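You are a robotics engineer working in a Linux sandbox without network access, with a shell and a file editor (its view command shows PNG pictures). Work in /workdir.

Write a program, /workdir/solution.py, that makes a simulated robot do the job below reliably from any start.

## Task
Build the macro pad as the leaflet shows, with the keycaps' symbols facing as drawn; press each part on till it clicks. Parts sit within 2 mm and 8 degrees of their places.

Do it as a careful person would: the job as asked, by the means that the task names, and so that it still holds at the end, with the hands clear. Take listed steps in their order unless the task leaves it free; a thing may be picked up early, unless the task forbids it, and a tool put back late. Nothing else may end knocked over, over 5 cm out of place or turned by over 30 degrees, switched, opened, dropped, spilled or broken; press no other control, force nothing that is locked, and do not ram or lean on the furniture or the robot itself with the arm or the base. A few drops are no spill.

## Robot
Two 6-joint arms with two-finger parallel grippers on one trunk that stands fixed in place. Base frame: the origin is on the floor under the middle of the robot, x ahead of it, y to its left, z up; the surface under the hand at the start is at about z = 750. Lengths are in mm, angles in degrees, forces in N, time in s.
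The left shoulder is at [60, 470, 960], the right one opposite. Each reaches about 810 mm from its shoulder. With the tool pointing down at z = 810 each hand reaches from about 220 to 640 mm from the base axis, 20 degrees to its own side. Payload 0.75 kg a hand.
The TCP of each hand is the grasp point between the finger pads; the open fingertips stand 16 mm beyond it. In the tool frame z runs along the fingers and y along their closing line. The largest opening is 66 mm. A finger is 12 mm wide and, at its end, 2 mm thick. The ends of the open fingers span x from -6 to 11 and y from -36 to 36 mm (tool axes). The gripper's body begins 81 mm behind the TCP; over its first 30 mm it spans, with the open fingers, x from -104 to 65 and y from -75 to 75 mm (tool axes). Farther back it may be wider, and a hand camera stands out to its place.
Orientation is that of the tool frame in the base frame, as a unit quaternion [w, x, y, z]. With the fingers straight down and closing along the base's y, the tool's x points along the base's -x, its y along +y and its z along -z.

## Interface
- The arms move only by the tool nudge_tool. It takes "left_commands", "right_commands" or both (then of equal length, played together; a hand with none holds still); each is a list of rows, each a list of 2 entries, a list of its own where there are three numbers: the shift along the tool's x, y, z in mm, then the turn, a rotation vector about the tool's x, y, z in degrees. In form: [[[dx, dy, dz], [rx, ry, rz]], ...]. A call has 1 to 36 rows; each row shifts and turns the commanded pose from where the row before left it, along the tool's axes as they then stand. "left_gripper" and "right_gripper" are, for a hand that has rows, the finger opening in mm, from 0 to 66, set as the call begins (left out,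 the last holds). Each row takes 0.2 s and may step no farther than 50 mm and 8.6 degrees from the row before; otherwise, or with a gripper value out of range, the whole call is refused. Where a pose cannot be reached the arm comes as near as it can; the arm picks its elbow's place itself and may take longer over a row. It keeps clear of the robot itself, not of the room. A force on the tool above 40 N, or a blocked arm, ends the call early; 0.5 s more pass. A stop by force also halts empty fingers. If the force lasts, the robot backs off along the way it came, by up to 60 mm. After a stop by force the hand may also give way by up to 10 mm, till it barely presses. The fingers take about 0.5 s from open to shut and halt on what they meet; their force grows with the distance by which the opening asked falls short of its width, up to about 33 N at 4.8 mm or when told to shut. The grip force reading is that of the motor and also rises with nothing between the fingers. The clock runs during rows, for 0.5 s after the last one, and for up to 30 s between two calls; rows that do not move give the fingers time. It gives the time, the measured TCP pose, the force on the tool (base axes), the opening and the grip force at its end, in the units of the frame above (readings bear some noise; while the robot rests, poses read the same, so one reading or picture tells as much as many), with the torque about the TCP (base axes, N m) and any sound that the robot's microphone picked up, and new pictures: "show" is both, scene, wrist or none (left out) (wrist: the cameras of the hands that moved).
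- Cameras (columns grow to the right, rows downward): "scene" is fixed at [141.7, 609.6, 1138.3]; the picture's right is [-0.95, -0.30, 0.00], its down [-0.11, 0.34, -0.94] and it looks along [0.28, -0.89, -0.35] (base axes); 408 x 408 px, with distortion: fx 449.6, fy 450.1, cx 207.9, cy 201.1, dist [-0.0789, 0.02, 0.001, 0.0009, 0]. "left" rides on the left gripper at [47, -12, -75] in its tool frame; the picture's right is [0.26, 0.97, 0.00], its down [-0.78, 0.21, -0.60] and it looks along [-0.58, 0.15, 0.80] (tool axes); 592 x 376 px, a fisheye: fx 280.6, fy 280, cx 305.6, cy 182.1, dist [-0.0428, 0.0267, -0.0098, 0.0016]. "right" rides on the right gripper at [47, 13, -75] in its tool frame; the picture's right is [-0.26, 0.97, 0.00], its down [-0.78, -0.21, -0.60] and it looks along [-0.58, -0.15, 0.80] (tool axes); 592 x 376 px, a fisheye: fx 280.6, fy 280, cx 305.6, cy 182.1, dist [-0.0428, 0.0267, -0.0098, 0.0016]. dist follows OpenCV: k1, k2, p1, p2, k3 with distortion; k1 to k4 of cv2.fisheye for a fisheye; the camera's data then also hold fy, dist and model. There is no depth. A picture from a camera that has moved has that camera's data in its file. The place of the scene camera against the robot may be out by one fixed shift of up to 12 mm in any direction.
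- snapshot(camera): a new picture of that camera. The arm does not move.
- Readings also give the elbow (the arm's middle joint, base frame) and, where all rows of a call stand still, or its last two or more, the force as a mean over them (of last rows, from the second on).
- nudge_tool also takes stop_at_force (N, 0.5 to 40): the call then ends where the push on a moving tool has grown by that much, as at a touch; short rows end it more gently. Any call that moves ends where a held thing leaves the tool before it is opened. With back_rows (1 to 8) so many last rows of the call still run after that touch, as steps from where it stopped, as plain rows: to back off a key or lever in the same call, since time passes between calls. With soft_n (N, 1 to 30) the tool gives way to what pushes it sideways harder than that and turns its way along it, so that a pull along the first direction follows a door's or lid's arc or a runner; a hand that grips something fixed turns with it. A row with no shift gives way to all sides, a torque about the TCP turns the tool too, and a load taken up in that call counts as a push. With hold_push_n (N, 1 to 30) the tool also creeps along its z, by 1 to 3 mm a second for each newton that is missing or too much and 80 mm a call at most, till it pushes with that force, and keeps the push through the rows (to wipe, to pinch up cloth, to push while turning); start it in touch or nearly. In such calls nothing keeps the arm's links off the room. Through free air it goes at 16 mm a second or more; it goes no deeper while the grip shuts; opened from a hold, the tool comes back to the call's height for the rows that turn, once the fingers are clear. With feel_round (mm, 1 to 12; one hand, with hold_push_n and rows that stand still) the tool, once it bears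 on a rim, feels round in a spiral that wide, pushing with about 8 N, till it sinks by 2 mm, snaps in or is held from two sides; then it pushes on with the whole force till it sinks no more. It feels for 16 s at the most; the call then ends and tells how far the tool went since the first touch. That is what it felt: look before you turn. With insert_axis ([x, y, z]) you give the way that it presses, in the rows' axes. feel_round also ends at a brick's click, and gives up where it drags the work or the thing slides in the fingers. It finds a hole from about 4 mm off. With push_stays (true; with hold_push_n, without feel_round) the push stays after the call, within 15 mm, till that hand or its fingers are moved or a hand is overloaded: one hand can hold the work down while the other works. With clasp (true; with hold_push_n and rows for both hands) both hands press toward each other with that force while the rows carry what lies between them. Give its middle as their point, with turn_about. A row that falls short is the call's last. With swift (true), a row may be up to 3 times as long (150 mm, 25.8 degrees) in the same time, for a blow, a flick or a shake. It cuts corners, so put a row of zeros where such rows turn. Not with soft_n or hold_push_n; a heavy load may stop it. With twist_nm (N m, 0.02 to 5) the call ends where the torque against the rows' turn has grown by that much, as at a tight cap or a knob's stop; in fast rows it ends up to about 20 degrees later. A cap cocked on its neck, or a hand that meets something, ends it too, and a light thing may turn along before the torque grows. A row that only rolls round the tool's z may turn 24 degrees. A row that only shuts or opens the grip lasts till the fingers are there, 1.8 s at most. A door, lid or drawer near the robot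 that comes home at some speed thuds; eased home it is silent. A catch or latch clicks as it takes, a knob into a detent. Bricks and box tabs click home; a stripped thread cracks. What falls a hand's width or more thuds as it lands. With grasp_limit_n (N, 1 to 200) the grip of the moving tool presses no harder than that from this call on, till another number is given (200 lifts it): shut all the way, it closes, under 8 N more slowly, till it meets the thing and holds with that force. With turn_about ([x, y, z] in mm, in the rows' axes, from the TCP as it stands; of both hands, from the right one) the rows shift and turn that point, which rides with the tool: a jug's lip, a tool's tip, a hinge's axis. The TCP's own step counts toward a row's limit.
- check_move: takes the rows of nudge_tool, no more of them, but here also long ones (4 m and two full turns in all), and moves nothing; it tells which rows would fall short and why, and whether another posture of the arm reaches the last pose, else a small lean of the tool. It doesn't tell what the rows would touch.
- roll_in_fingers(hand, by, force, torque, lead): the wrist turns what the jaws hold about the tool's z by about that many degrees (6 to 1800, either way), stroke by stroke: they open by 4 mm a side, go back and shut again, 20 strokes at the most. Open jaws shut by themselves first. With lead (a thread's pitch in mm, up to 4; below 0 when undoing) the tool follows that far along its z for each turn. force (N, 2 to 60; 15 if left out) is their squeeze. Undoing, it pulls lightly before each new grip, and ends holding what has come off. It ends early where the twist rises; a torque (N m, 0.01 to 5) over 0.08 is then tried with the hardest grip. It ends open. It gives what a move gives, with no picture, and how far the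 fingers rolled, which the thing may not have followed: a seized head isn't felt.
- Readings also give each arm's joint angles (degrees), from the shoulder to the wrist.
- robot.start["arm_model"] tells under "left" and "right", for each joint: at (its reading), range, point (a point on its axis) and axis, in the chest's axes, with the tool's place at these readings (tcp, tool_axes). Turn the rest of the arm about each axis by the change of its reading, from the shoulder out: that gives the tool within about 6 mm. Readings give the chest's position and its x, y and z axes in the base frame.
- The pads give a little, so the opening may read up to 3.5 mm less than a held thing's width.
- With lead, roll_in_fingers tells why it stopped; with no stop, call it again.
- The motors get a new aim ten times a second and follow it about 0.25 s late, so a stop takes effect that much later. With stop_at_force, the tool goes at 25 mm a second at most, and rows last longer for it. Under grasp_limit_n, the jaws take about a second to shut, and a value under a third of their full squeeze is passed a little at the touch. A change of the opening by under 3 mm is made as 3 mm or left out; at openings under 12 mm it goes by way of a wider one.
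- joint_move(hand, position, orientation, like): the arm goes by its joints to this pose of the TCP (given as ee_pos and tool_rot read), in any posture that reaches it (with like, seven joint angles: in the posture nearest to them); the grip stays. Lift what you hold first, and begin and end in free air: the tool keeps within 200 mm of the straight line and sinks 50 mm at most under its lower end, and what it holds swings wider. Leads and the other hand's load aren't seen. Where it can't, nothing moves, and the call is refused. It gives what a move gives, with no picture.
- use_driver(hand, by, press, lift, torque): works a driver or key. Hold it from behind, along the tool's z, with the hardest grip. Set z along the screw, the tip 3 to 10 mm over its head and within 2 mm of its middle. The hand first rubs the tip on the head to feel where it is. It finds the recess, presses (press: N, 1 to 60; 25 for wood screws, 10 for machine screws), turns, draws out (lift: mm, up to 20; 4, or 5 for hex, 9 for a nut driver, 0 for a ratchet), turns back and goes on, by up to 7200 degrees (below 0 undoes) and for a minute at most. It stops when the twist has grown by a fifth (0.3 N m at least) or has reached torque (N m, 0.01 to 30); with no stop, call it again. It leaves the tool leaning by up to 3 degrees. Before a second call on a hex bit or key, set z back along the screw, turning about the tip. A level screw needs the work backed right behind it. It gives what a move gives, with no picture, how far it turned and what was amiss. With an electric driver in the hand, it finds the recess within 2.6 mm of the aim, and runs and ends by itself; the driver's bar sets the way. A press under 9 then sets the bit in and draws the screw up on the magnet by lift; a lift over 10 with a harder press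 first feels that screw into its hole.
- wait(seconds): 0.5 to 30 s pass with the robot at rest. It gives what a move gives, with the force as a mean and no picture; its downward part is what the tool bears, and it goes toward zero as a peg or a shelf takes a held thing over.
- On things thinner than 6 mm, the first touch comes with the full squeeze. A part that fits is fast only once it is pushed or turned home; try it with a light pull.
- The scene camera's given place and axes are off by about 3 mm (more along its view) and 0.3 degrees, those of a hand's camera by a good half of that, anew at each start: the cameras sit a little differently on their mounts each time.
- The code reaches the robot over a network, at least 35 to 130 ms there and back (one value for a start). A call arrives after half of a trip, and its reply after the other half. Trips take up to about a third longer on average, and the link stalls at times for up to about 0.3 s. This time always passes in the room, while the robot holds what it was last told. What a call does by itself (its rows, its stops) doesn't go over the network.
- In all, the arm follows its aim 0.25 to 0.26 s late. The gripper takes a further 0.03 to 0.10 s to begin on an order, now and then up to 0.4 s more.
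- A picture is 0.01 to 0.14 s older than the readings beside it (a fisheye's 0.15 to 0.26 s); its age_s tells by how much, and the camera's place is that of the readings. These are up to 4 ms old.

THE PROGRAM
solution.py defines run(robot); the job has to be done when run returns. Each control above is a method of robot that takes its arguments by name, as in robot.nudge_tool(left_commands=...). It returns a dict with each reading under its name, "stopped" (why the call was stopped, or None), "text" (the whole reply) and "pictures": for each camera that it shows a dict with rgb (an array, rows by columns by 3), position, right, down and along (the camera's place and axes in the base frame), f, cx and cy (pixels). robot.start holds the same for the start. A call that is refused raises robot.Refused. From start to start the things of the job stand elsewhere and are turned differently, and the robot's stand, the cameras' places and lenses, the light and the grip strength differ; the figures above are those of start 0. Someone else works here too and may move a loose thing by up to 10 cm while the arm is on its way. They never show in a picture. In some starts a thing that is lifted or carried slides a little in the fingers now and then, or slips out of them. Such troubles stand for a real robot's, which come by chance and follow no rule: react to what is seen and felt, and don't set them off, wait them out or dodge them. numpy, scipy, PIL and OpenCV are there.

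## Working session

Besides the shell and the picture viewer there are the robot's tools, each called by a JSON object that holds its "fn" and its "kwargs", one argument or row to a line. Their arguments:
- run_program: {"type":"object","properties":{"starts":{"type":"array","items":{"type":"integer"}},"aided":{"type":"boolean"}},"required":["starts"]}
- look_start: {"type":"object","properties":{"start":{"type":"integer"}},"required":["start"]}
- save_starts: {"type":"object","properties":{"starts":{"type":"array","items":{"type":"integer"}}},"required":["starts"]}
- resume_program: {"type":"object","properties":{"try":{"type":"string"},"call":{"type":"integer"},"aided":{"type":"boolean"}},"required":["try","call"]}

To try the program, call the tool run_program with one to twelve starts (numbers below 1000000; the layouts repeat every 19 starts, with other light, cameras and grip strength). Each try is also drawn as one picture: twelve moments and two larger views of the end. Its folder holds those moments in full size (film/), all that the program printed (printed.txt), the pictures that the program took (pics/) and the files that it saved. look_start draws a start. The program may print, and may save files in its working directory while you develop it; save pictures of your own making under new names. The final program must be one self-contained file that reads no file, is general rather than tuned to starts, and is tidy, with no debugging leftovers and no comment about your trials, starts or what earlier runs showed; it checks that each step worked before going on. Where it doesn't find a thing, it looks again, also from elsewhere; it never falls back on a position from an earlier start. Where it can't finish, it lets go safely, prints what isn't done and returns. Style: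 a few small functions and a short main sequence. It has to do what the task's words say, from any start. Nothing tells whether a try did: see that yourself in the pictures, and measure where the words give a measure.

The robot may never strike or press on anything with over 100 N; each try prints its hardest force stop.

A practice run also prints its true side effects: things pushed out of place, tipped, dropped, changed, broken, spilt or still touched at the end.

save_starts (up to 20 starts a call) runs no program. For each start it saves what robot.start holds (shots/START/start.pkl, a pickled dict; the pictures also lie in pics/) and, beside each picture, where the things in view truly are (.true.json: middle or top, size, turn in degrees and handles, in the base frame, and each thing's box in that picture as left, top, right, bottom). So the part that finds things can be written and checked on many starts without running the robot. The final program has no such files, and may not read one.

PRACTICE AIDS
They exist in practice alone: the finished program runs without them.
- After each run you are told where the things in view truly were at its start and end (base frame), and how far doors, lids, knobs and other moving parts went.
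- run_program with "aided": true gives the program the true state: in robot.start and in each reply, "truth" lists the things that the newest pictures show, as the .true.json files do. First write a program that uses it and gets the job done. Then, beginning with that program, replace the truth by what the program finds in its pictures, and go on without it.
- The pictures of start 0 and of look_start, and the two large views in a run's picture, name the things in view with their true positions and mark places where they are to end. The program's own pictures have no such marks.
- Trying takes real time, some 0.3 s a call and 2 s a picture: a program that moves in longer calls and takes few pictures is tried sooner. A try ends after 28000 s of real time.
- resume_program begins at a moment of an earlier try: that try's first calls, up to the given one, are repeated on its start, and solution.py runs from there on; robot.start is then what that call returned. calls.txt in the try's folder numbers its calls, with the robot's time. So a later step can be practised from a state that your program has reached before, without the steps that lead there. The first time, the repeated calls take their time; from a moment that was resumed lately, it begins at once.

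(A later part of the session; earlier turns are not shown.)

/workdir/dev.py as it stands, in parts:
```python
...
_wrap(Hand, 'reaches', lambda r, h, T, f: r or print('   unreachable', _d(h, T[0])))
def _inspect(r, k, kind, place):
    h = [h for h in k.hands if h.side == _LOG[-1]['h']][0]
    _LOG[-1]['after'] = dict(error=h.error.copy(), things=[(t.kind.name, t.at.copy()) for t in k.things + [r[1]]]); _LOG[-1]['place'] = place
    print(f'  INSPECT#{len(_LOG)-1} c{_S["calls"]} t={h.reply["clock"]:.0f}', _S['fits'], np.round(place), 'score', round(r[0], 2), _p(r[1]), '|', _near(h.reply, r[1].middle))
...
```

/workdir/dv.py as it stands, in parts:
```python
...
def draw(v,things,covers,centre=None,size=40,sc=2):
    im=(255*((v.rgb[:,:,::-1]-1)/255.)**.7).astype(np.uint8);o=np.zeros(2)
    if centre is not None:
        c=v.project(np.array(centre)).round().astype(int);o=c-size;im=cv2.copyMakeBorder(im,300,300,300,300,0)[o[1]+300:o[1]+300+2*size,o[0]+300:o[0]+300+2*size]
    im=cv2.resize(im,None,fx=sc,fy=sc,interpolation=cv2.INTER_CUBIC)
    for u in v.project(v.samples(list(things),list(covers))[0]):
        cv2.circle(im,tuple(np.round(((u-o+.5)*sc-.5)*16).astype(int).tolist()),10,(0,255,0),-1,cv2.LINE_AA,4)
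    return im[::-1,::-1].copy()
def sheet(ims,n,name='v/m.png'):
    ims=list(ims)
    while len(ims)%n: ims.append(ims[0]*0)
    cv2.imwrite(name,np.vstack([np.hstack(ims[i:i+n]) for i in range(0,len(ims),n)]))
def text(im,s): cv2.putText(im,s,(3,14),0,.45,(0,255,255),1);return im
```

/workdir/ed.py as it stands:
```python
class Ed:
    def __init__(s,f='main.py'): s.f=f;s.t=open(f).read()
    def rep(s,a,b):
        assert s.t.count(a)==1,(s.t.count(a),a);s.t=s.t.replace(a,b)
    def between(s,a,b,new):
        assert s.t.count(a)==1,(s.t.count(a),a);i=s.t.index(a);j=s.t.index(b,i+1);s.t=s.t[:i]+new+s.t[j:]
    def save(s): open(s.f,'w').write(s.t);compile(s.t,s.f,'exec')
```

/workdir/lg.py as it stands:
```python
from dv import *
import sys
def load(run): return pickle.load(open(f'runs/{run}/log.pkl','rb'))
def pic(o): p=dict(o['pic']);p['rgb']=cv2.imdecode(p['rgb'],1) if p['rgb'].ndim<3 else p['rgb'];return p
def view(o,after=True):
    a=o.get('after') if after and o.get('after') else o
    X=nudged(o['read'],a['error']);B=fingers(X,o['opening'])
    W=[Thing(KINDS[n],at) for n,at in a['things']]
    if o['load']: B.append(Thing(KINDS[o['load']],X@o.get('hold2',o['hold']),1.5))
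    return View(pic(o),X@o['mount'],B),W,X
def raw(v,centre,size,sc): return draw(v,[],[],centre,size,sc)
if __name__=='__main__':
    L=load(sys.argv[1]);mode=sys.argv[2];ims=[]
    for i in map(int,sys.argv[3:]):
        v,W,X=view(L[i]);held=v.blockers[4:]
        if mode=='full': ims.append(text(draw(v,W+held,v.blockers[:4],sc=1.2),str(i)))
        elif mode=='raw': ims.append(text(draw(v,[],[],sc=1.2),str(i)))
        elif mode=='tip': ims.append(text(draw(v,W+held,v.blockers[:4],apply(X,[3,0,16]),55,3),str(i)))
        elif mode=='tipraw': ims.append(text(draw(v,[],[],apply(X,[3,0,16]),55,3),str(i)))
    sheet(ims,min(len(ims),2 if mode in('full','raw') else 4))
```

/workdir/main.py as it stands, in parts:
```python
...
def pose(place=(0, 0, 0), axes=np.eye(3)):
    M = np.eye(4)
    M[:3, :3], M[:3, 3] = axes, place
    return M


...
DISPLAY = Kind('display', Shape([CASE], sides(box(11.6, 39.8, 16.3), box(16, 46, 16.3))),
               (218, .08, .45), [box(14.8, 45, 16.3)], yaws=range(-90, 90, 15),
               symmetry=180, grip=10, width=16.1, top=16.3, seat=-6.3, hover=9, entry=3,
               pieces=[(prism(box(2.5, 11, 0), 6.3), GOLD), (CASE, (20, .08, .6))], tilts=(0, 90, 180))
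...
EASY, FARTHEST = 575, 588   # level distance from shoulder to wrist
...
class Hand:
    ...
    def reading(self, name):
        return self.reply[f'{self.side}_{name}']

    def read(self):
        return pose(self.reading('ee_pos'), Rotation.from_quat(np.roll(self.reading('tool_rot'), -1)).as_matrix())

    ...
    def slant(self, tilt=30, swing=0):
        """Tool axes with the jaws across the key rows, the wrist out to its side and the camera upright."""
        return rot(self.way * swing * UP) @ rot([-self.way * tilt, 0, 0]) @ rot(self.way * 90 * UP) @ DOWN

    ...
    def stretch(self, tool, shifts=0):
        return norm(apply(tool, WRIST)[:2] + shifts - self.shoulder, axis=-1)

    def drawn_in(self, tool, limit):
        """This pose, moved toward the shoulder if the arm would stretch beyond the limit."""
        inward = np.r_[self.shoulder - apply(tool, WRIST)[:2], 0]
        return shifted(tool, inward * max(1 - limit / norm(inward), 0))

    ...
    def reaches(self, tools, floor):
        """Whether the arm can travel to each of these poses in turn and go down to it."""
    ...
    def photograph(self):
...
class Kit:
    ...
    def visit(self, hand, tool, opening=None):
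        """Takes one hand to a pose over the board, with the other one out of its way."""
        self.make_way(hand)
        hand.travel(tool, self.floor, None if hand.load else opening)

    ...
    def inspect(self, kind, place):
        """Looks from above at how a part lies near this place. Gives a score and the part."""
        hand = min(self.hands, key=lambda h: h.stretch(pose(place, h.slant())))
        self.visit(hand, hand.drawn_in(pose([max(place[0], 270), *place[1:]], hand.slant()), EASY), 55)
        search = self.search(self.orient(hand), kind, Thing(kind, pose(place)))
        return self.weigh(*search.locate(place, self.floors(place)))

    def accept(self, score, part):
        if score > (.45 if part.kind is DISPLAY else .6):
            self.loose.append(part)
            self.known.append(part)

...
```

View /workdir/v/m.png

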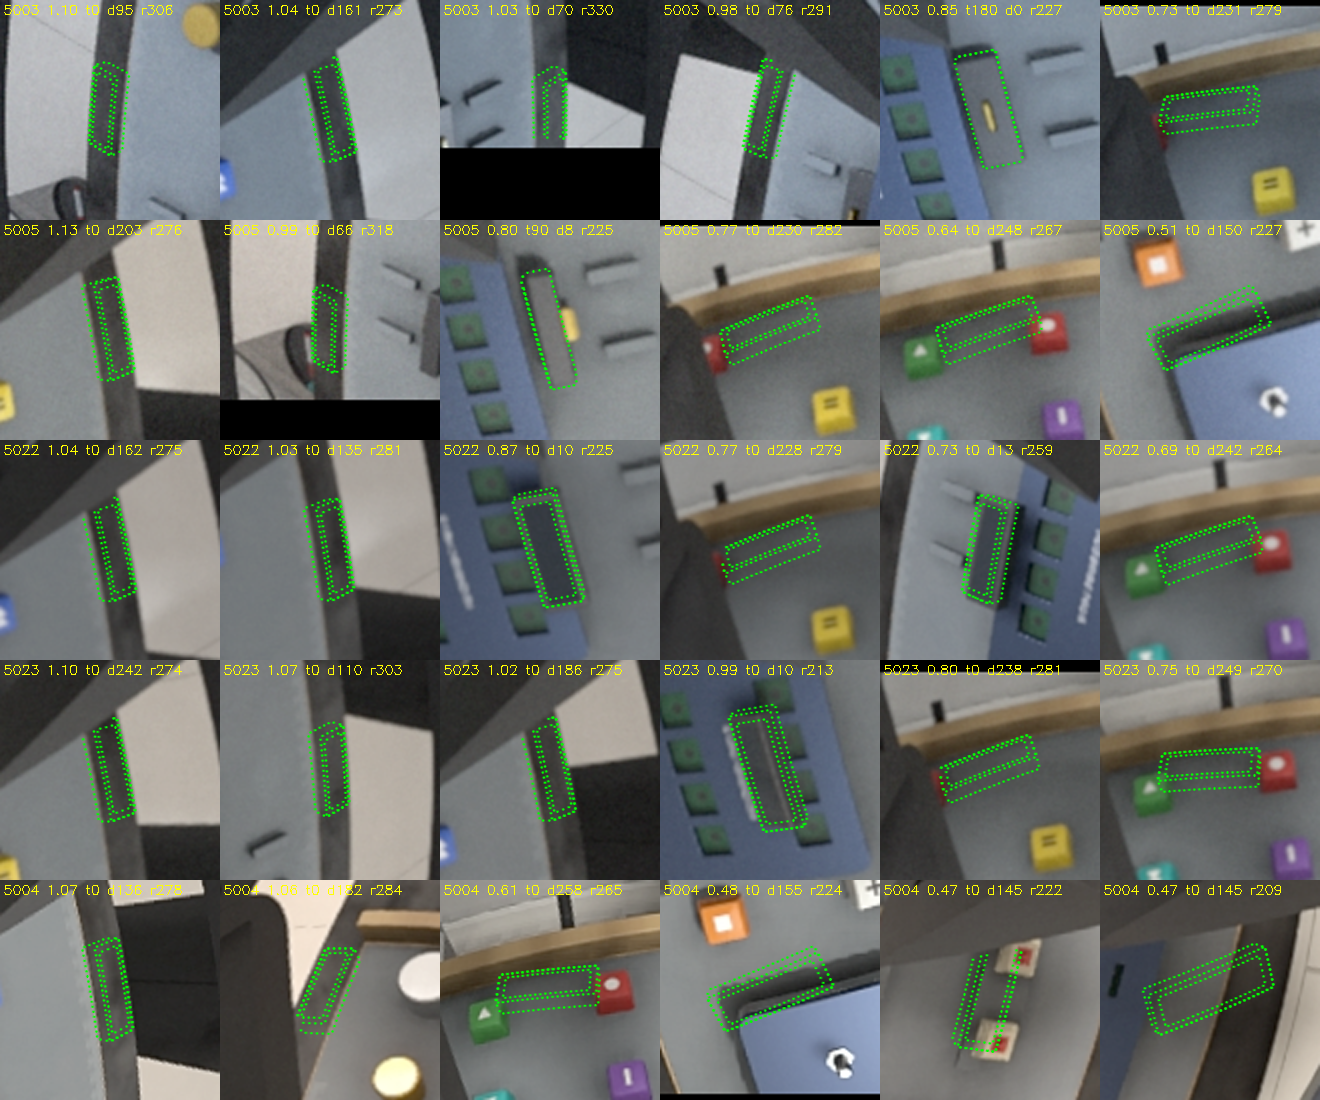

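```bash
cd /workdir; cat > e54.py <<'E'
from ed import Ed
e=Ed()
e.rep('''        """A find beside the board counts for less, and for nothing if the part is as dark as the table."""
        return score * (1 if self.board.aside(part.middle) < 0 else .7 * (part.kind is not DISPLAY)), part
''','''        """A find beside the board counts for less. For the display it does not count: the table looks just like it."""
        aside = self.board.aside(part.middle)
        return score * (aside < -16 if part.kind is DISPLAY else 1 if aside < 0 else .7), part
''')
e.rep('''        if found:
            self.accept(*max(found, key=lambda f: f[0])[:2])
''','''        if found:
            score, part, place = max(found, key=lambda f: f[0])
            if not self.accept(score, part):
                self.accept(*self.inspect(kind, place, max))
''')
e.rep('''    def inspect(self, kind, place):
        """Looks from above at how a part lies near this place. Gives a score and the part."""
        hand = min(self.hands, key=lambda h: h.stretch(pose(place, h.slant())))
        self.visit(hand, hand.drawn_in(pose([max(place[0], 270), *place[1:]], hand.slant()), EASY), 55)
''','''    def inspect(self, kind, place, which=min):
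        """Looks at how a part lies near this place, with the nearer hand or the other. Gives a score and the part."""
        hand = which(self.hands, key=lambda h: h.stretch(pose(place, h.slant())))
        self.go_to_look(hand, place)
''')
e.rep('''    def look_from(self, hand, place):
        """A picture from this place, or from as near to it as the arm reaches."""
        self.visit(hand, hand.drawn_in(pose([max(place[0], 270), *place[1:]], hand.slant()), EASY), 55)
        return hand.photograph()
''','''    def go_to_look(self, hand, place):
        """Takes the open hand to this place, or as near to it as the arm reaches."""
        self.visit(hand, hand.drawn_in(pose([max(place[0], 270), *place[1:]], hand.slant()), EASY), 55)

    def look_from(self, hand, place):
        self.go_to_look(hand, place)
        return hand.photograph()
''')
e.rep('''        if score > (.45 if part.kind is DISPLAY else .6):
            self.loose.append(part)
            self.known.append(part)
''','''        sure = score > (.45 if part.kind is DISPLAY else .6)
        if sure:
            self.loose.append(part)
            self.known.append(part)
        return sure
''')
e.save()
E
python3 e54.py; sed -i 's/def _inspect(r, k, kind, place):/def _inspect(r, k, kind, place, *a):/' dev.py; awk 'length>120{print FILENAME": "FNR}' main.py; cat main.py dev.py drop.py > solution.py; python3 -c "import ast;ast.parse(open('solution.py').read())"
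```

```text
(no output)
```

{"fn": "run_program", "kwargs": {
  "starts": [5003,5004,5005,5008,5009,5016,5023,5027]
}}

```text
start 5003: the program ran to its end; ended at 328 s after 172 calls; force stops 0; side effects: none; picture: runs/043_start5003/film.png
truly, at the start (base frame, mm): key switch middle [435.0, 75.0, 768.0], turned -90.0 degrees; key switch middle [435.0, 40.0, 768.0], turned -90.0 degrees; key switch middle [435.0, 5.0, 768.0], turned -90.0 degrees; key switch middle [435.0, -30.0, 768.0], turned -90.0 degrees; key switch middle [375.0, 75.0, 768.0], turned -90.0 degrees; key switch middle [375.0, 40.0, 768.0], turned -90.0 degrees; key switch middle [375.0, 5.0, 768.0], turned -90.0 degrees; key switch middle [375.0, -30.0, 768.0], turned -90.0 degrees; red keycap middle [387.0, -351.0, 764.0], turned -90.0 degrees; orange keycap middle [447.0, -253.0, 764.0], turned -90.0 degrees; yellow keycap middle [327.0, -302.0, 764.0], turned -90.0 degrees; green keycap middle [447.0, -351.0, 764.0], turned -90.0 degrees; teal keycap middle [447.0, -302.0, 764.0], turned -90.0 degrees; blue keycap middle [327.0, -253.0, 764.0], turned -90.0 degrees; purple keycap middle [387.0, -302.0, 764.0], turned -90.0 degrees; white keycap middle [387.0, -253.0, 764.0], turned -90.0 degrees
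truly, at the end (base frame, mm): key switch middle [435.0, 75.0, 768.0], turned -90.0 degrees; key switch middle [435.0, 40.0, 768.0], turned -90.0 degrees; key switch middle [435.0, 5.0, 768.0], turned -90.0 degrees; key switch middle [435.0, -30.0, 768.0], turned -90.0 degrees; key switch middle [375.0, 75.0, 768.0], turned -90.0 degrees; key switch middle [375.0, 40.0, 768.0], turned -90.0 degrees; key switch middle [375.0, 5.0, 768.0], turned -90.0 degrees; key switch middle [375.0, -30.0, 768.0], turned -90.0 degrees; red keycap middle [387.0, -351.0, 764.0], turned -90.0 degrees; orange keycap middle [447.0, -253.0, 764.0], turned -90.0 degrees; yellow keycap middle [327.0, -302.0, 764.0], turned -90.0 degrees; green keycap middle [447.0, -351.0, 764.0], turned -90.0 degrees; teal keycap middle [447.0, -302.0, 764.0], turned -90.0 degrees; blue keycap middle [327.0, -253.0, 764.0], turned -90.0 degrees; purple keycap middle [387.0, -302.0, 764.0], turned -90.0 degrees; white keycap middle [387.0, -253.0, 764.0], turned -90.0 degrees
Trouble: dropped on purpose (step 0)
Not fitted: 0 (step 1)

start 5004: the program ran to its end; ended at 264 s after 145 calls; force stops 0; side effects: none; picture: runs/043_start5004/film.png
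truly, at the start (base frame, mm): key switch middle [435.0, 225.0, 768.0], turned -90.0 degrees; key switch middle [435.0, 190.0, 768.0], turned -90.0 degrees; key switch middle [435.0, 155.0, 768.0], turned -90.0 degrees; key switch middle [435.0, 120.0, 768.0], turned -90.0 degrees; key switch middle [375.0, 225.0, 768.0], turned -90.0 degrees; key switch middle [375.0, 190.0, 768.0], turned -90.0 degrees; key switch middle [375.0, 155.0, 768.0], turned -90.0 degrees; key switch middle [375.0, 120.0, 768.0], turned -90.0 degrees; red keycap middle [387.0, -201.0, 764.0], turned -90.0 degrees; orange keycap middle [447.0, -103.0, 764.0], turned -90.0 degrees; yellow keycap middle [327.0, -152.0, 764.0], turned -90.0 degrees; green keycap middle [447.0, -201.0, 764.0], turned -90.0 degrees; teal keycap middle [447.0, -152.0, 764.0], turned -90.0 degrees; blue keycap middle [327.0, -103.0, 764.0], turned -90.0 degrees; purple keycap middle [387.0, -152.0, 764.0], turned -90.0 degrees; white keycap middle [387.0, -103.0, 764.0], turned -90.0 degrees
truly, at the end (base frame, mm): key switch middle [435.0, 225.0, 768.0], turned -90.0 degrees; key switch middle [435.0, 190.0, 768.0], turned -90.0 degrees; key switch middle [435.0, 155.0, 768.0], turned -90.0 degrees; key switch middle [435.0, 120.0, 768.0], turned -90.0 degrees; key switch middle [375.0, 225.0, 768.0], turned -90.0 degrees; key switch middle [375.0, 190.0, 768.0], turned -90.0 degrees; key switch middle [375.0, 155.0, 768.0], turned -90.0 degrees; key switch middle [375.0, 120.0, 768.0], turned -90.0 degrees; red keycap middle [387.0, -201.0, 764.0], turned -90.0 degrees; orange keycap middle [447.0, -103.0, 764.0], turned -90.0 degrees; yellow keycap middle [327.0, -152.0, 764.0], turned -90.0 degrees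; green keycap middle [447.0, -201.0, 764.0], turned -90.0 degrees; teal keycap middle [447.0, -152.0, 764.0], turned -90.0 degrees; blue keycap middle [327.0, -103.0, 764.0], turned -90.0 degrees; purple keycap middle [387.0, -152.0, 764.0], turned -90.0 degrees; white keycap middle [387.0, -103.0, 764.0], turned -90.0 degrees
Trouble: dropped on purpose (step 0)
Not fitted: 0 (step 1)

start 5005: the program ran to its end; ended at 651 s after 409 calls; force stops 0; side effects: none; picture: runs/043_start5005/film.png
truly, at the start (base frame, mm): key switch middle [435.0, 175.0, 768.0], turned -90.0 degrees; key switch middle [435.0, 140.0, 768.0], turned -90.0 degrees; key switch middle [435.0, 105.0, 768.0], turned -90.0 degrees; key switch middle [435.0, 70.0, 768.0], turned -90.0 degrees; key switch middle [375.0, 175.0, 768.0], turned -90.0 degrees; key switch middle [375.0, 140.0, 768.0], turned -90.0 degrees; key switch middle [375.0, 105.0, 768.0], turned -90.0 degrees; key switch middle [375.0, 70.0, 768.0], turned -90.0 degrees; red keycap middle [387.0, -251.0, 764.0], turned -90.0 degrees; orange keycap middle [447.0, -153.0, 764.0], turned -90.0 degrees; yellow keycap middle [327.0, -202.0, 764.0], turned -90.0 degrees; green keycap middle [447.0, -251.0, 764.0], turned -90.0 degrees; teal keycap middle [447.0, -202.0, 764.0], turned -90.0 degrees; blue keycap middle [327.0, -153.0, 764.0], turned -90.0 degrees; purple keycap middle [387.0, -202.0, 764.0], turned -90.0 degrees; white keycap middle [387.0, -153.0, 764.0], turned -90.0 degrees
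truly, at the end (base frame, mm): key switch middle [435.0, 175.0, 768.0], turned -90.0 degrees; key switch middle [435.0, 140.0, 768.0], turned -90.0 degrees; key switch middle [435.0, 105.0, 768.0], turned -90.0 degrees; key switch middle [435.0, 70.0, 768.0], turned -90.0 degrees; key switch middle [375.0, 175.0, 768.0], turned -90.0 degrees; key switch middle [375.0, 140.0, 768.0], turned -90.0 degrees; key switch middle [375.0, 105.0, 768.0], turned -90.0 degrees; key switch middle [375.0, 70.0, 768.0], turned -90.0 degrees; red keycap middle [387.0, -251.0, 764.0], turned -90.0 degrees; orange keycap middle [447.0, -153.0, 764.0], turned -90.0 degrees; yellow keycap middle [327.0, -202.0, 764.0], turned -90.0 degrees; green keycap middle [447.0, -251.0, 764.0], turned -90.0 degrees; teal keycap middle [447.0, -202.0, 764.0], turned -90.0 degrees; blue keycap middle [327.0, -153.0, 764.0], turned -90.0 degrees; purple keycap middle [387.0, -202.0, 764.0], turned -90.0 degrees; white keycap middle [387.0, -153.0, 764.0], turned -90.0 degrees
Trouble: dropped on purpose (step 0)
Trouble: the display was not found (step 0)
Not fitted: 1 (step 0)

start 5008: the program ran to its end; ended at 654 s after 360 calls; force stops 0; side effects: pad screen is still touched; picture: runs/043_start5008/film.png
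truly, at the start (base frame, mm): key switch middle [435.0, 125.0, 768.0], turned -90.0 degrees; key switch middle [435.0, 90.0, 768.0], turned -90.0 degrees; key switch middle [435.0, 55.0, 768.0], turned -90.0 degrees; key switch middle [435.0, 20.0, 768.0], turned -90.0 degrees; key switch middle [375.0, 125.0, 768.0], turned -90.0 degrees; key switch middle [375.0, 90.0, 768.0], turned -90.0 degrees; key switch middle [375.0, 55.0, 768.0], turned -90.0 degrees; key switch middle [375.0, 20.0, 768.0], turned -90.0 degrees; red keycap middle [387.0, -301.0, 764.0], turned -90.0 degrees; orange keycap middle [447.0, -203.0, 764.0], turned -90.0 degrees; yellow keycap middle [327.0, -252.0, 764.0], turned -90.0 degrees; green keycap middle [447.0, -301.0, 764.0], turned -90.0 degrees; teal keycap middle [447.0, -252.0, 764.0], turned -90.0 degrees; blue keycap middle [327.0, -203.0, 764.0], turned -90.0 degrees; purple keycap middle [387.0, -252.0, 764.0], turned -90.0 degrees; white keycap middle [387.0, -203.0, 764.0], turned -90.0 degrees
truly, at the end (base frame, mm): key switch middle [435.0, 126.0, 768.0], turned -90.0 degrees; key switch middle [435.0, 91.0, 768.0], turned -90.0 degrees; key switch middle [435.0, 56.0, 768.0], turned -90.0 degrees; key switch middle [435.0, 21.0, 768.0], turned -90.0 degrees; key switch middle [375.0, 126.0, 768.0], turned -90.0 degrees; key switch middle [375.0, 91.0, 768.0], turned -90.0 degrees; key switch middle [375.0, 56.0, 768.0], turned -90.0 degrees; key switch middle [375.0, 21.0, 768.0], turned -90.0 degrees; red keycap middle [387.0, -301.0, 764.0], turned -90.0 degrees; orange keycap middle [447.0, -203.0, 764.0], turned -90.0 degrees; yellow keycap middle [327.0, -252.0, 764.0], turned -90.0 degrees; green keycap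 middle [447.0, -301.0, 764.0], turned -90.0 degrees; teal keycap middle [447.0, -252.0, 764.0], turned -90.0 degrees; blue keycap middle [327.0, -203.0, 764.0], turned -90.0 degrees; purple keycap middle [387.0, -252.0, 764.0], turned -90.0 degrees; white keycap middle [387.0, -203.0, 764.0], turned -90.0 degrees
Trouble: dropped on purpose (step 0)
Trouble: the display was not gripped (step 0)
Trouble: the display is not where it was (step 0)
Not fitted: 1 (step 0)

start 5009: the program ran to its end; ended at 385 s after 232 calls; force stops 0; side effects: none; picture: runs/043_start5009/film.png
truly, at the start (base frame, mm): key switch middle [485.0, 226.0, 768.0], turned -90.0 degrees; key switch middle [485.0, 191.0, 768.0], turned -90.0 degrees; key switch middle [485.0, 156.0, 768.0], turned -90.0 degrees; key switch middle [485.0, 121.0, 768.0], turned -90.0 degrees; key switch middle [425.0, 226.0, 768.0], turned -90.0 degrees; key switch middle [425.0, 191.0, 768.0], turned -90.0 degrees; key switch middle [425.0, 156.0, 768.0], turned -90.0 degrees; key switch middle [425.0, 121.0, 768.0], turned -90.0 degrees; red keycap middle [437.0, -201.0, 764.0], turned -90.0 degrees; orange keycap middle [497.0, -103.0, 764.0], turned -90.0 degrees; yellow keycap middle [377.0, -152.0, 764.0], turned -90.0 degrees; green keycap middle [497.0, -201.0, 764.0], turned -90.0 degrees; teal keycap middle [497.0, -152.0, 764.0], turned -90.0 degrees; blue keycap middle [377.0, -103.0, 764.0], turned -90.0 degrees; purple keycap middle [437.0, -152.0, 764.0], turned -90.0 degrees; white keycap middle [437.0, -103.0, 764.0], turned -90.0 degrees
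truly, at the end (base frame, mm): key switch middle [485.0, 190.0, 768.0], turned -90.0 degrees; key switch middle [485.0, 155.0, 768.0], turned -90.0 degrees; key switch middle [485.0, 120.0, 768.0], turned -90.0 degrees; key switch middle [425.0, 225.0, 768.0], turned -90.0 degrees; key switch middle [425.0, 190.0, 768.0], turned -90.0 degrees; key switch middle [425.0, 155.0, 768.0], turned -90.0 degrees; key switch middle [425.0, 120.0, 768.0], turned -90.0 degrees; red keycap middle [437.0, -201.0, 764.0], turned -90.0 degrees; orange keycap middle [497.0, -103.0, 764.0], turned -90.0 degrees; yellow keycap middle [377.0, -152.0, 764.0], turned -90.0 degrees; green keycap middle [497.0, -201.0, 764.0], turned -90.0 degrees; teal keycap middle [497.0, -152.0, 764.0], turned -90.0 degrees; blue keycap middle [377.0, -103.0, 764.0], turned -90.0 degrees; purple keycap middle [437.0, -152.0, 764.0], turned -90.0 degrees; white keycap middle [437.0, -103.0, 764.0], turned -90.0 degrees; large knob middle [360.0, 215.0, 766.0], turned -90.0 degrees
Trouble: dropped on purpose (step 0)
Trouble: the display did not click (step 0)
Not fitted: 0 (step 1)

start 5016: the program ran to its end; ended at 317 s after 174 calls; force stops 0; side effects: none; picture: runs/043_start5016/film.png
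truly, at the start (base frame, mm): key switch middle [435.0, 125.0, 768.0], turned -90.0 degrees; key switch middle [435.0, 90.0, 768.0], turned -90.0 degrees; key switch middle [435.0, 55.0, 768.0], turned -90.0 degrees; key switch middle [435.0, 20.0, 768.0], turned -90.0 degrees; key switch middle [375.0, 125.0, 768.0], turned -90.0 degrees; key switch middle [375.0, 90.0, 768.0], turned -90.0 degrees; key switch middle [375.0, 55.0, 768.0], turned -90.0 degrees; key switch middle [375.0, 20.0, 768.0], turned -90.0 degrees; red keycap middle [387.0, -301.0, 764.0], turned -90.0 degrees; orange keycap middle [447.0, -203.0, 764.0], turned -90.0 degrees; yellow keycap middle [327.0, -252.0, 764.0], turned -90.0 degrees; green keycap middle [447.0, -301.0, 764.0], turned -90.0 degrees; teal keycap middle [447.0, -252.0, 764.0], turned -90.0 degrees; blue keycap middle [327.0, -203.0, 764.0], turned -90.0 degrees; purple keycap middle [387.0, -252.0, 764.0], turned -90.0 degrees; white keycap middle [387.0, -203.0, 764.0], turned -90.0 degrees
truly, at the end (base frame, mm): key switch middle [435.0, 126.0, 768.0], turned -90.0 degrees; key switch middle [435.0, 91.0, 768.0], turned -90.0 degrees; key switch middle [435.0, 56.0, 768.0], turned -90.0 degrees; key switch middle [435.0, 21.0, 768.0], turned -90.0 degrees; key switch middle [375.0, 126.0, 768.0], turned -90.0 degrees; key switch middle [375.0, 91.0, 768.0], turned -90.0 degrees; key switch middle [375.0, 56.0, 768.0], turned -90.0 degrees; key switch middle [375.0, 21.0, 768.0], turned -90.0 degrees; red keycap middle [387.0, -301.0, 764.0], turned -90.0 degrees; orange keycap middle [447.0, -203.0, 764.0], turned -90.0 degrees; yellow keycap middle [327.0, -252.0, 764.0], turned -90.0 degrees; green keycap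 middle [447.0, -301.0, 764.0], turned -90.0 degrees; teal keycap middle [447.0, -252.0, 764.0], turned -90.0 degrees; blue keycap middle [327.0, -203.0, 764.0], turned -90.0 degrees; purple keycap middle [387.0, -252.0, 764.0], turned -90.0 degrees; white keycap middle [387.0, -203.0, 764.0], turned -90.0 degrees
Trouble: dropped on purpose (step 0)
Not fitted: 0 (step 1)

start 5023: the program ran to its end; ended at 566 s after 330 calls; force stops 0; side effects: none; picture: runs/043_start5023/film.png
truly, at the start (base frame, mm): key switch middle [435.0, 225.0, 768.0], turned -90.0 degrees; key switch middle [435.0, 190.0, 768.0], turned -90.0 degrees; key switch middle [435.0, 155.0, 768.0], turned -90.0 degrees; key switch middle [435.0, 120.0, 768.0], turned -90.0 degrees; key switch middle [375.0, 225.0, 768.0], turned -90.0 degrees; key switch middle [375.0, 190.0, 768.0], turned -90.0 degrees; key switch middle [375.0, 155.0, 768.0], turned -90.0 degrees; key switch middle [375.0, 120.0, 768.0], turned -90.0 degrees; red keycap middle [387.0, -201.0, 764.0], turned -90.0 degrees; orange keycap middle [447.0, -103.0, 764.0], turned -90.0 degrees; yellow keycap middle [327.0, -152.0, 764.0], turned -90.0 degrees; green keycap middle [447.0, -201.0, 764.0], turned -90.0 degrees; teal keycap middle [447.0, -152.0, 764.0], turned -90.0 degrees; blue keycap middle [327.0, -103.0, 764.0], turned -90.0 degrees; purple keycap middle [387.0, -152.0, 764.0], turned -90.0 degrees; white keycap middle [387.0, -103.0, 764.0], turned -90.0 degrees
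truly, at the end (base frame, mm): key switch middle [435.0, 225.0, 768.0], turned -90.0 degrees; key switch middle [435.0, 190.0, 768.0], turned -90.0 degrees; key switch middle [435.0, 155.0, 768.0], turned -90.0 degrees; key switch middle [435.0, 120.0, 768.0], turned -90.0 degrees; key switch middle [375.0, 225.0, 768.0], turned -90.0 degrees; key switch middle [375.0, 190.0, 768.0], turned -90.0 degrees; key switch middle [375.0, 155.0, 768.0], turned -90.0 degrees; key switch middle [375.0, 120.0, 768.0], turned -90.0 degrees; red keycap middle [387.0, -201.0, 764.0], turned -90.0 degrees; orange keycap middle [447.0, -103.0, 764.0], turned -90.0 degrees; yellow keycap middle [327.0, -152.0, 764.0], turned -90.0 degrees; green keycap middle [447.0, -201.0, 764.0], turned -90.0 degrees; teal keycap middle [447.0, -152.0, 764.0], turned -90.0 degrees; blue keycap middle [327.0, -103.0, 764.0], turned -90.0 degrees; purple keycap middle [387.0, -152.0, 764.0], turned -90.0 degrees; white keycap middle [387.0, -103.0, 764.0], turned -90.0 degrees
Trouble: dropped on purpose (step 0)
Trouble: the display was not found (step 0)
Not fitted: 0 (step 1)

start 5027: the program ran to its end; ended at 438 s after 246 calls; force stops 0; side effects: none; picture: runs/043_start5027/film.png
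truly, at the start (base frame, mm): key switch middle [435.0, 125.0, 768.0], turned -90.0 degrees; key switch middle [435.0, 90.0, 768.0], turned -90.0 degrees; key switch middle [435.0, 55.0, 768.0], turned -90.0 degrees; key switch middle [435.0, 20.0, 768.0], turned -90.0 degrees; key switch middle [375.0, 125.0, 768.0], turned -90.0 degrees; key switch middle [375.0, 90.0, 768.0], turned -90.0 degrees; key switch middle [375.0, 55.0, 768.0], turned -90.0 degrees; key switch middle [375.0, 20.0, 768.0], turned -90.0 degrees; red keycap middle [387.0, -301.0, 764.0], turned -90.0 degrees; orange keycap middle [447.0, -203.0, 764.0], turned -90.0 degrees; yellow keycap middle [327.0, -252.0, 764.0], turned -90.0 degrees; green keycap middle [447.0, -301.0, 764.0], turned -90.0 degrees; teal keycap middle [447.0, -252.0, 764.0], turned -90.0 degrees; blue keycap middle [327.0, -203.0, 764.0], turned -90.0 degrees; purple keycap middle [387.0, -252.0, 764.0], turned -90.0 degrees; white keycap middle [387.0, -203.0, 764.0], turned -90.0 degrees
truly, at the end (base frame, mm): key switch middle [435.0, 126.0, 768.0], turned -90.0 degrees; key switch middle [435.0, 91.0, 768.0], turned -90.0 degrees; key switch middle [435.0, 56.0, 768.0], turned -90.0 degrees; key switch middle [435.0, 21.0, 768.0], turned -90.0 degrees; key switch middle [375.0, 126.0, 768.0], turned -90.0 degrees; key switch middle [375.0, 91.0, 768.0], turned -90.0 degrees; key switch middle [375.0, 56.0, 768.0], turned -90.0 degrees; key switch middle [375.0, 21.0, 768.0], turned -90.0 degrees; red keycap middle [387.0, -301.0, 764.0], turned -90.0 degrees; orange keycap middle [447.0, -203.0, 764.0], turned -90.0 degrees; yellow keycap middle [327.0, -252.0, 764.0], turned -90.0 degrees; green keycap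 middle [447.0, -301.0, 764.0], turned -90.0 degrees; teal keycap middle [447.0, -252.0, 764.0], turned -90.0 degrees; blue keycap middle [327.0, -203.0, 764.0], turned -90.0 degrees; purple keycap middle [387.0, -252.0, 764.0], turned -90.0 degrees; white keycap middle [387.0, -203.0, 764.0], turned -90.0 degrees
Trouble: dropped on purpose (step 0)
Not fitted: 0 (step 1)
```

```bash
cd /workdir; for s in 5005 5008 5009 5023; do echo "#### $s"; grep -E "^(=====|Trouble|DROP|SET DOWN|   put|RECOVER|HUNT|  INSPECT|  GRIP|  ENGAGED|SLI)" runs/043_start$s/dev.txt | cut -c1-190; done
```

```text
#### 5005
===== 0 display [297.7 -16.  768.6] tilt 0 yaw -1 c49 FIT right tilt 30 stretch 421 roll -110 at [298. -22. 782.] open 27 cost 40 crowd 0
  GRIP right 16.2 14.8 moved [-0.6  0.5  0.2] tip [-0.63  1.65 10.44] 
DROP [315. -20. 816.]
Trouble: dropped on purpose
RECOVER 1 c102
HUNT display
  INSPECT#42 c146 t=277 [0.94] [322. -23. 769.] score 0.74 display [319.9 -18.8 769.2] tilt 0 yaw -177 | 
  INSPECT#43 c148 t=281 [0.82] [ 351. -248.  769.] score -0.07 display [ 362.4 -265.7  765.2] tilt 90 yaw 104 | 
  INSPECT#44 c150 t=285 [0.91] [ 434. -120.  769.] score 0.15 display [ 433.  -116.   765.2] tilt 90 yaw -84 | 
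  INSPECT#45 c153 t=293 [0.84] [427.  97. 769.] score 0.35 display [440.5  91.1 768.6] tilt 0 yaw 101 | 
  INSPECT#46 c156 t=300 [0.91] [ 365. -116.  765.] score 0.02 display [ 368.9 -115.1  765.2] tilt 90 yaw -94 | 
===== 0 display [319.9 -18.8 769.2] tilt 0 yaw -177 c156 TURN right tilt 0 stretch 522 roll -57 at [323. -19. 783.] open 55 cost 40 crowd 0
  GRIP right 45.4 13.1 moved [-0.1  0.9 -0.7] tip [-3.78 -0.08  7.24] 
SET DOWN c248
   put right tilt 0 stretch 511 roll 117 at [295. -16. 781.] display [297.9 -16.1 768.6] tilt 0 yaw -0
  INSPECT#59 c269 t=428 [0.85] [298. -16. 769.] score 0.15 display [315.4  -4.9 768.6] tilt 0 yaw -156 | 
Trouble: the display was not found
RECOVER 2 c269
HUNT display
  INSPECT#77 c309 t=534 [0.89] [330. -14. 769.] score 0.77 display [324.3 -15.  768.6] tilt 0 yaw 2 | 
===== 0 display [324.3 -15.  768.6] tilt 0 yaw 2 c309 TURN right tilt 0 stretch 524 roll 122 at [321. -15. 782.] open 55 cost 47 crowd 0
  GRIP right 45.1 13.9 moved [ 0.6 -0.2  0.3] tip [-4.3  -0.51  8.46] 
SET DOWN c347
   put right tilt 0 stretch 511 roll 117 at [295. -16. 782.] display [298.2 -15.8 768.7] tilt 2 yaw -1
  INSPECT#86 c381 t=624 [0.82] [297. -12. 767.] score 0.62 display [290.1 -21.1 769.2] tilt 0 yaw 179 | 
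===== 0 display [290.1 -21.1 769.2] tilt 0 yaw 179 c382 FIT left tilt 30 stretch 450 roll 117 at [290. -15. 783.] open 27 cost 43 crowd 0
#### 5008
===== 0 display [299.7 -69.4 770.1] tilt 0 yaw 0 c39 FIT right tilt 30 stretch 380 roll -94 at [300. -75. 784.] open 27 cost 37 crowd 0
  GRIP right 16.4 12.9 moved [ 0.2 -0.7 -0.8] tip [-0.01 -0.6   8.45] 
DROP [356. -73. 838.]
Trouble: dropped on purpose
RECOVER 1 c56
HUNT display
  INSPECT#38 c98 t=226 [0.92] [ 355. -300.  770.] score 0.03 display [ 364.8 -317.7  766.7] tilt 90 yaw -96 | 
  INSPECT#39 c100 t=230 [0.85] [356. -70. 788.] score 0.74 display [355.5 -70.4 787. ] tilt 0 yaw 18 | 
  INSPECT#40 c102 t=235 [0.94] [ 419. -303.  770.] score -0.11 display [ 430.3 -320.2  766.7] tilt 90 yaw -87 | 
  INSPECT#41 c104 t=239 [0.86] [348. -86. 770.] score 0.72 display [354.7 -70.6 787.3] tilt 0 yaw -163 | 
  INSPECT#42 c106 t=243 [0.87] [ 397. -314.  767.] score 0.0 display [ 405.5 -332.2  766.8] tilt 90 yaw -175 | 
===== 0 display [355.5 -70.4 787. ] tilt 0 yaw 18 c106 FIT right tilt 30 stretch 445 roll -84 at [357. -76. 801.] open 27 cost 55 crowd 0
  GRIP right 17.2 13.1 moved [0.2 0.3 0.3] tip [ 0.25  1.9  10.75] 
  GRIP right 10.9 13.8 moved [-0.6  1.2  1.7] tip [-0.45  2.74 13.63] 
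  GRIP right 9.0 13.1 moved [-1.3  1.7  3.9] tip [-0.62  3.63 14.67] 
Trouble: the display was not gripped
RECOVER 2 c200
HUNT display
  INSPECT#70 c242 t=439 [0.9] [ 355. -301.  771.] score 0.11 display [ 365.9 -318.3  768. ] tilt 90 yaw -94 | 
  INSPECT#71 c244 t=443 [0.84] [362. -69. 789.] score 0.74 display [360.7 -68.  788.1] tilt 0 yaw -161 | 
  INSPECT#72 c246 t=447 [0.96] [ 419. -304.  771.] score -0.1 display [ 429.2 -321.2  767.9] tilt 90 yaw -86 | 
  INSPECT#73 c248 t=451 [0.9] [ 440. -173.  771.] score 0.1 display [ 436.8 -168.1  768. ] tilt 90 yaw -77 | 
  INSPECT#74 c251 t=458 [0.8] [407. 126. 771.] score 0.1 display [412.6 142.4 768. ] tilt 90 yaw 100 | 
===== 0 display [360.7 -68.  788.1] tilt 0 yaw -161 c251 FIT left tilt 30 stretch 512 roll 158 at [359. -62. 802.] open 27 cost 86 crowd 0
Trouble: the display is not where it was
RECOVER 3 c253
HUNT display
  INSPECT#93 c294 t=558 [0.91] [ 354. -301.  772.] score 0.13 display [ 363.9 -318.6  768.8] tilt 90 yaw -97 | 
  INSPECT#94 c296 t=562 [0.84] [362. -69. 790.] score 0.71 display [359.9 -68.5 788.9] tilt 0 yaw 19 | 
  INSPECT#95 c298 t=566 [0.94] [ 422. -304.  772.] score -0.0 display [ 430.1 -321.6  768.8] tilt 90 yaw -86 | 
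  INSPECT#96 c300 t=569 [0.9] [ 393. -314.  769.] score 0.0 display [ 400.  -332.3  768.9] tilt 90 yaw 13 | 
  INSPECT#97 c302 t=573 [0.91] [ 439. -173.  772.] score 0.11 display [ 436.8 -168.2  768.8] tilt 90 yaw -75 | 
HUNT small knob
  INSPECT#98 c304 t=584 [0.91] [ 278. -333.  770.] score 0.34 small knob [ 271.6 -334.9  762.4] tilt 86 yaw -95 | 
  INSPECT#99 c307 t=591 [0.75] [310.  60. 770.] score 0.69 small knob [312.   59.4 769.5] tilt 3 yaw -100 | 
  INSPECT#100 c310 t=598 [0.94] [ 321. -333.  770.] score 0.25 small knob [ 334.7 -333.6  770.4] tilt 85 yaw -88 | 
  INSPECT#101 c312 t=600 [0.93] [ 370. -332.  770.] score 0.28 small knob [ 384.3 -335.1  770.4] tilt 92 yaw -79 | 
  INSPECT#102 c314 t=604 [0.92] [ 436. -336.  762.] score 0.27 small knob [ 449.4 -333.5  762.4] tilt 87 yaw -87 | 
===== 0 display [359.9 -68.5 788.9] tilt 0 yaw 19 c314 FIT right tilt 30 stretch 450 roll -84 at [362. -74. 802.] open 27 cost 56 crowd 0
  GRIP right 18.3 12.2 moved [0.3 0.5 0.3] tip [-0.01  1.16  9.91] 
  GRIP right 7.8 13.7 moved [-0.1  2.3  3.1] tip [ 0.19  3.86 15.24] 
#### 5009
===== 0 display [344.7  30.9 766.8] tilt 0 yaw 0 c22 FIT left tilt 30 stretch 438 roll 105 at [345.  37. 780.] open 27 cost 43 crowd 0
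  GRIP left 16.3 12.2 moved [-0.2 -1.1  0.4] tip [ 0.19 -1.81 10.02] 
DROP [414.  35. 835.]
Trouble: dropped on purpose
RECOVER 1 c50
HUNT display
  INSPECT#31 c96 t=201 [0.82] [406.  30. 785.] score 0.49 display [405.5  30.1 783.5] tilt 0 yaw -180 | 
  INSPECT#32 c99 t=208 [0.92] [ 401. -202.  767.] score 0.08 display [ 413.3 -220.5  763.4] tilt 90 yaw -93 | 
  INSPECT#33 c101 t=211 [0.92] [ 466. -203.  767.] score 0.05 display [ 474.8 -221.   763.4] tilt 90 yaw -92 | 
  INSPECT#34 c103 t=215 [0.88] [482. -72. 767.] score 0.17 display [481.7 -67.5 763.5] tilt 90 yaw -89 | 
  INSPECT#35 c106 t=223 [0.82] [392.  22. 785.] score 0.68 display [405.1  30.1 784.5] tilt 0 yaw -180 | 
===== 0 display [405.1  30.1 784.5] tilt 0 yaw -180 c106 FIT left tilt 30 stretch 480 roll 108 at [405.  36. 798.] open 27 cost 43 crowd 0
  GRIP left 17.9 15.8 moved [ 0.1  1.1 -1.2] tip [0.32 0.16 8.99] 
  GRIP left 16.3 13.2 moved [-0.5 -0.8 -0.3] tip [-0.12 -1.4  11.85] 
  ENGAGED False [0.94, 0.98, 0.74] [ 1.8  4.5  3.5 -1.1 -1.9  0.5] tip [  0.2 -13.8  12.3]
Trouble: the display did not click
RECOVER 2 c194
  ENGAGED True [0.97, 0.99, 0.75] [-0.1 -0.   0.9  0.3 -3.7  1.4] tip [ 0.2 -8.7 11.7]
#### 5023
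===== 0 display [298.1  31.9 768.1] tilt 0 yaw -1 c38 FIT left tilt 30 stretch 409 roll 104 at [298.  38. 782.] open 27 cost 39 crowd 0
  GRIP left 16.2 12.3 moved [ 0.1 -0.4  0.2] tip [-0.08 -1.05  9.47] 
DROP [333.  37. 827.]
Trouble: dropped on purpose
RECOVER 1 c59
HUNT display
  INSPECT#37 c103 t=225 [0.77] [322.  32. 762.] score 0.75 display [320.1  32.  761.7] tilt 180 yaw 0 | 
  INSPECT#38 c106 t=232 [0.78] [ 351. -200.  768.] score 0.09 display [ 360.7 -217.3  764.7] tilt 90 yaw -93 | 
  INSPECT#39 c108 t=236 [0.83] [ 415. -204.  768.] score -0.0 display [ 430.5 -223.7  764.8] tilt 90 yaw -82 | 
  INSPECT#40 c110 t=240 [0.89] [433. -73. 768.] score 0.17 display [434.1 -68.2 764.7] tilt 90 yaw -78 | 
  INSPECT#41 c112 t=243 [0.92] [367. -68. 765.] score 0.02 display [376.9 -67.  764.7] tilt 90 yaw -94 | 
===== 0 display [320.1  32.  761.7] tilt 180 yaw 0 c113 TURN left tilt -42 stretch 455 roll 115 at [314.  32. 776.] open 55 cost 128 crowd 0.6
  GRIP left 45.2 12.3 moved [ 0.  -0.4  1.2] tip [5.82 0.05 7.29] 
SET DOWN c154
   put left tilt 36 stretch 544 roll -24 at [307. 102. 777.] display [307.2 116.4 767. ] tilt 107 yaw -80
  INSPECT#50 c185 t=337 [0.69] [308. 116. 767.] score 0.79 display [308.1 119.8 764.6] tilt 90 yaw 77 | 
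===== 0 display [308.1 119.8 764.6] tilt 90 yaw 77 c185 TURN left tilt 30 stretch 345 roll 80 at [308. 129. 774.] open 55 cost 45 crowd 0
  GRIP left 45.2 12.5 moved [ 0.2  0.9 -0.3] tip [ 5.63 -0.58 15.66] 
SET DOWN c200
   put left tilt -40 stretch 449 roll 114 at [294.  32. 781.] display [298.5  31.9 767.8] tilt 22 yaw -1
  INSPECT#57 c233 t=398 [0.77] [299.  27. 767.] score 0.29 display [299.2  29.7 768. ] tilt 0 yaw 0 | 
Trouble: the display was not found
RECOVER 2 c233
HUNT display
  INSPECT#73 c269 t=492 [0.77] [295.  31. 768.] score 0.41 display [298.5  29.3 767.7] tilt 0 yaw -1 | 
  INSPECT#74 c272 t=500 [0.83] [ 351. -202.  768.] score 0.1 display [ 360.  -217.7  764.2] tilt 90 yaw -96 | 
  INSPECT#75 c274 t=503 [0.88] [ 412. -205.  768.] score -0.09 display [ 393.9 -212.4  767.5] tilt 0 yaw 25 | 
  INSPECT#76 c276 t=506 [0.94] [433. -74. 768.] score 0.13 display [432.8 -68.5 764.2] tilt 90 yaw -81 | 
  INSPECT#77 c278 t=510 [0.81] [ 391. -213.  764.] score 0.0 display [ 391.8 -229.6  764.1] tilt 90 yaw 177 | 
  INSPECT#78 c280 t=514 [0.83] [295.  31. 768.] score 0.55 display [296.3  27.  767.7] tilt 0 yaw -178 | 
===== 0 display [296.3  27.  767.7] tilt 0 yaw -178 c280 FIT right tilt 30 stretch 458 roll -118 at [296.  21. 781.] open 27 cost 46 crowd 0
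  GRIP right 16.2 12.0 moved [-0.5 -0.5 -0.1] tip [-0.63  0.6   9.1 ] 
```

```bash
cd /workdir; cat > t89.py <<'E'
from lg import *
ims=[]
for run,idx in [('043_start5005',[42,57,58,59,77,85,86]),('043_start5008',[39,43,44,46,48,71,94]),('043_start5023',[57,73,78]),('043_start5009',[31,35,38,40,42,44,46])]:
    L=load(run)
    for i in idx:
        v,W,X=view(L[i]);D=[t for t in W+v.blockers if t.kind is DISPLAY]
        c=D[-1].middle if 'place' not in L[i] else L[i]['place']
        ims.append(text(draw(v,D[-1:],v.blockers[:4],c,85,1.35),f'{run[-4:]} {i}'))
sheet(ims,6)
E
python3 t89.py
```

```text
(no output)
```

View /workdir/v/m.png

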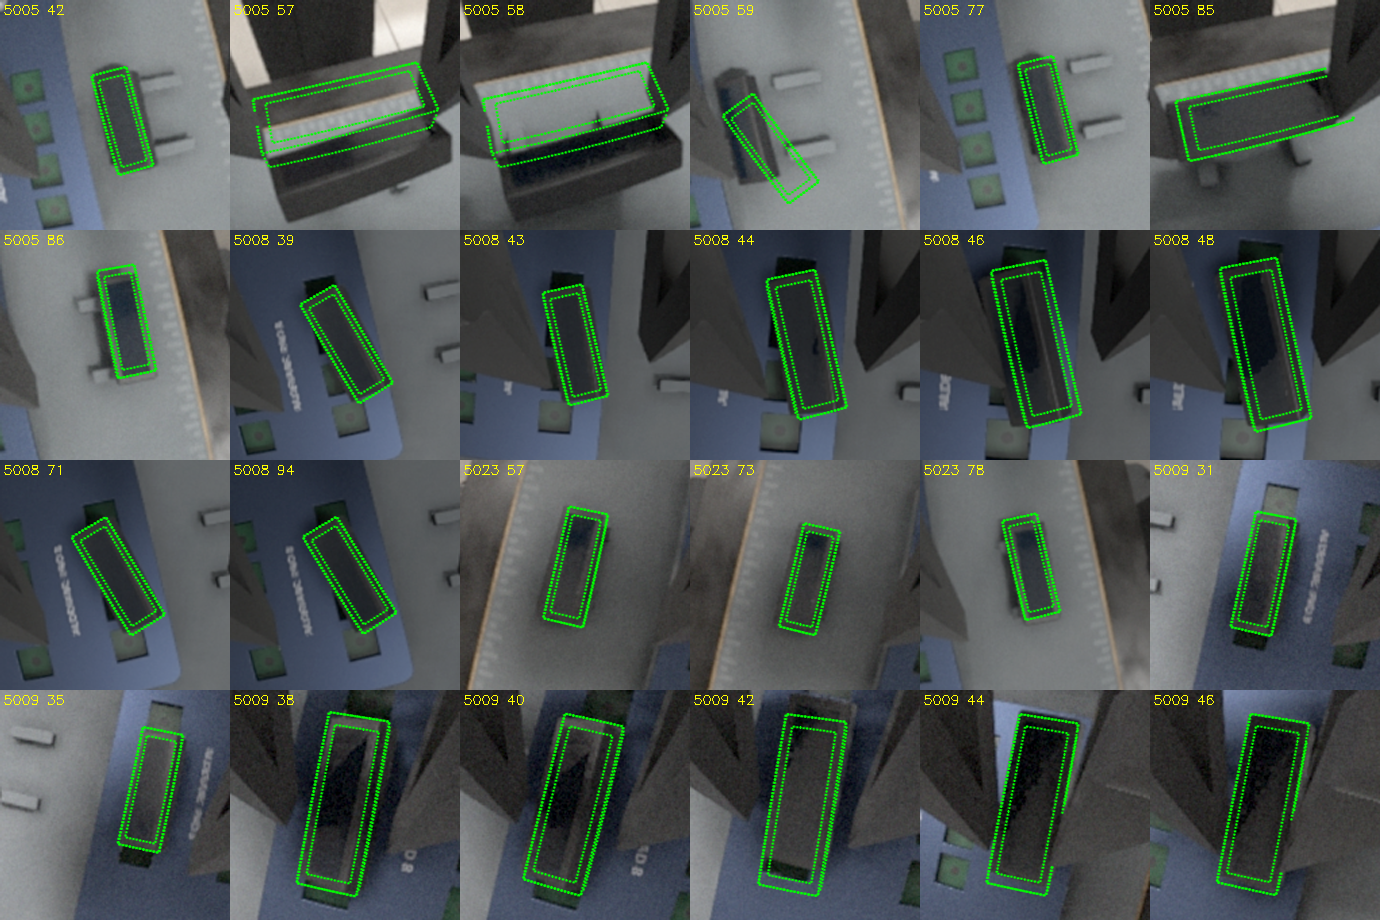

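```bash
cd /workdir; cat > e55.py <<'E'
from ed import Ed
e=Ed()
e.rep('''        if hand.reading('opening') > 8 if grasp.lean is None else abs(wider) < .8:
''','''        slack = 2.5 if kind is DISPLAY else .8      # a display that leans comes straight as it is lifted
        if hand.reading('opening') > 8 if grasp.lean is None else -.8 < wider < slack:
''')
e.save()
E
python3 e55.py; cat main.py dev.py drop.py > solution.py; cp main.py main_v10.py
```

```text
(no output)
```

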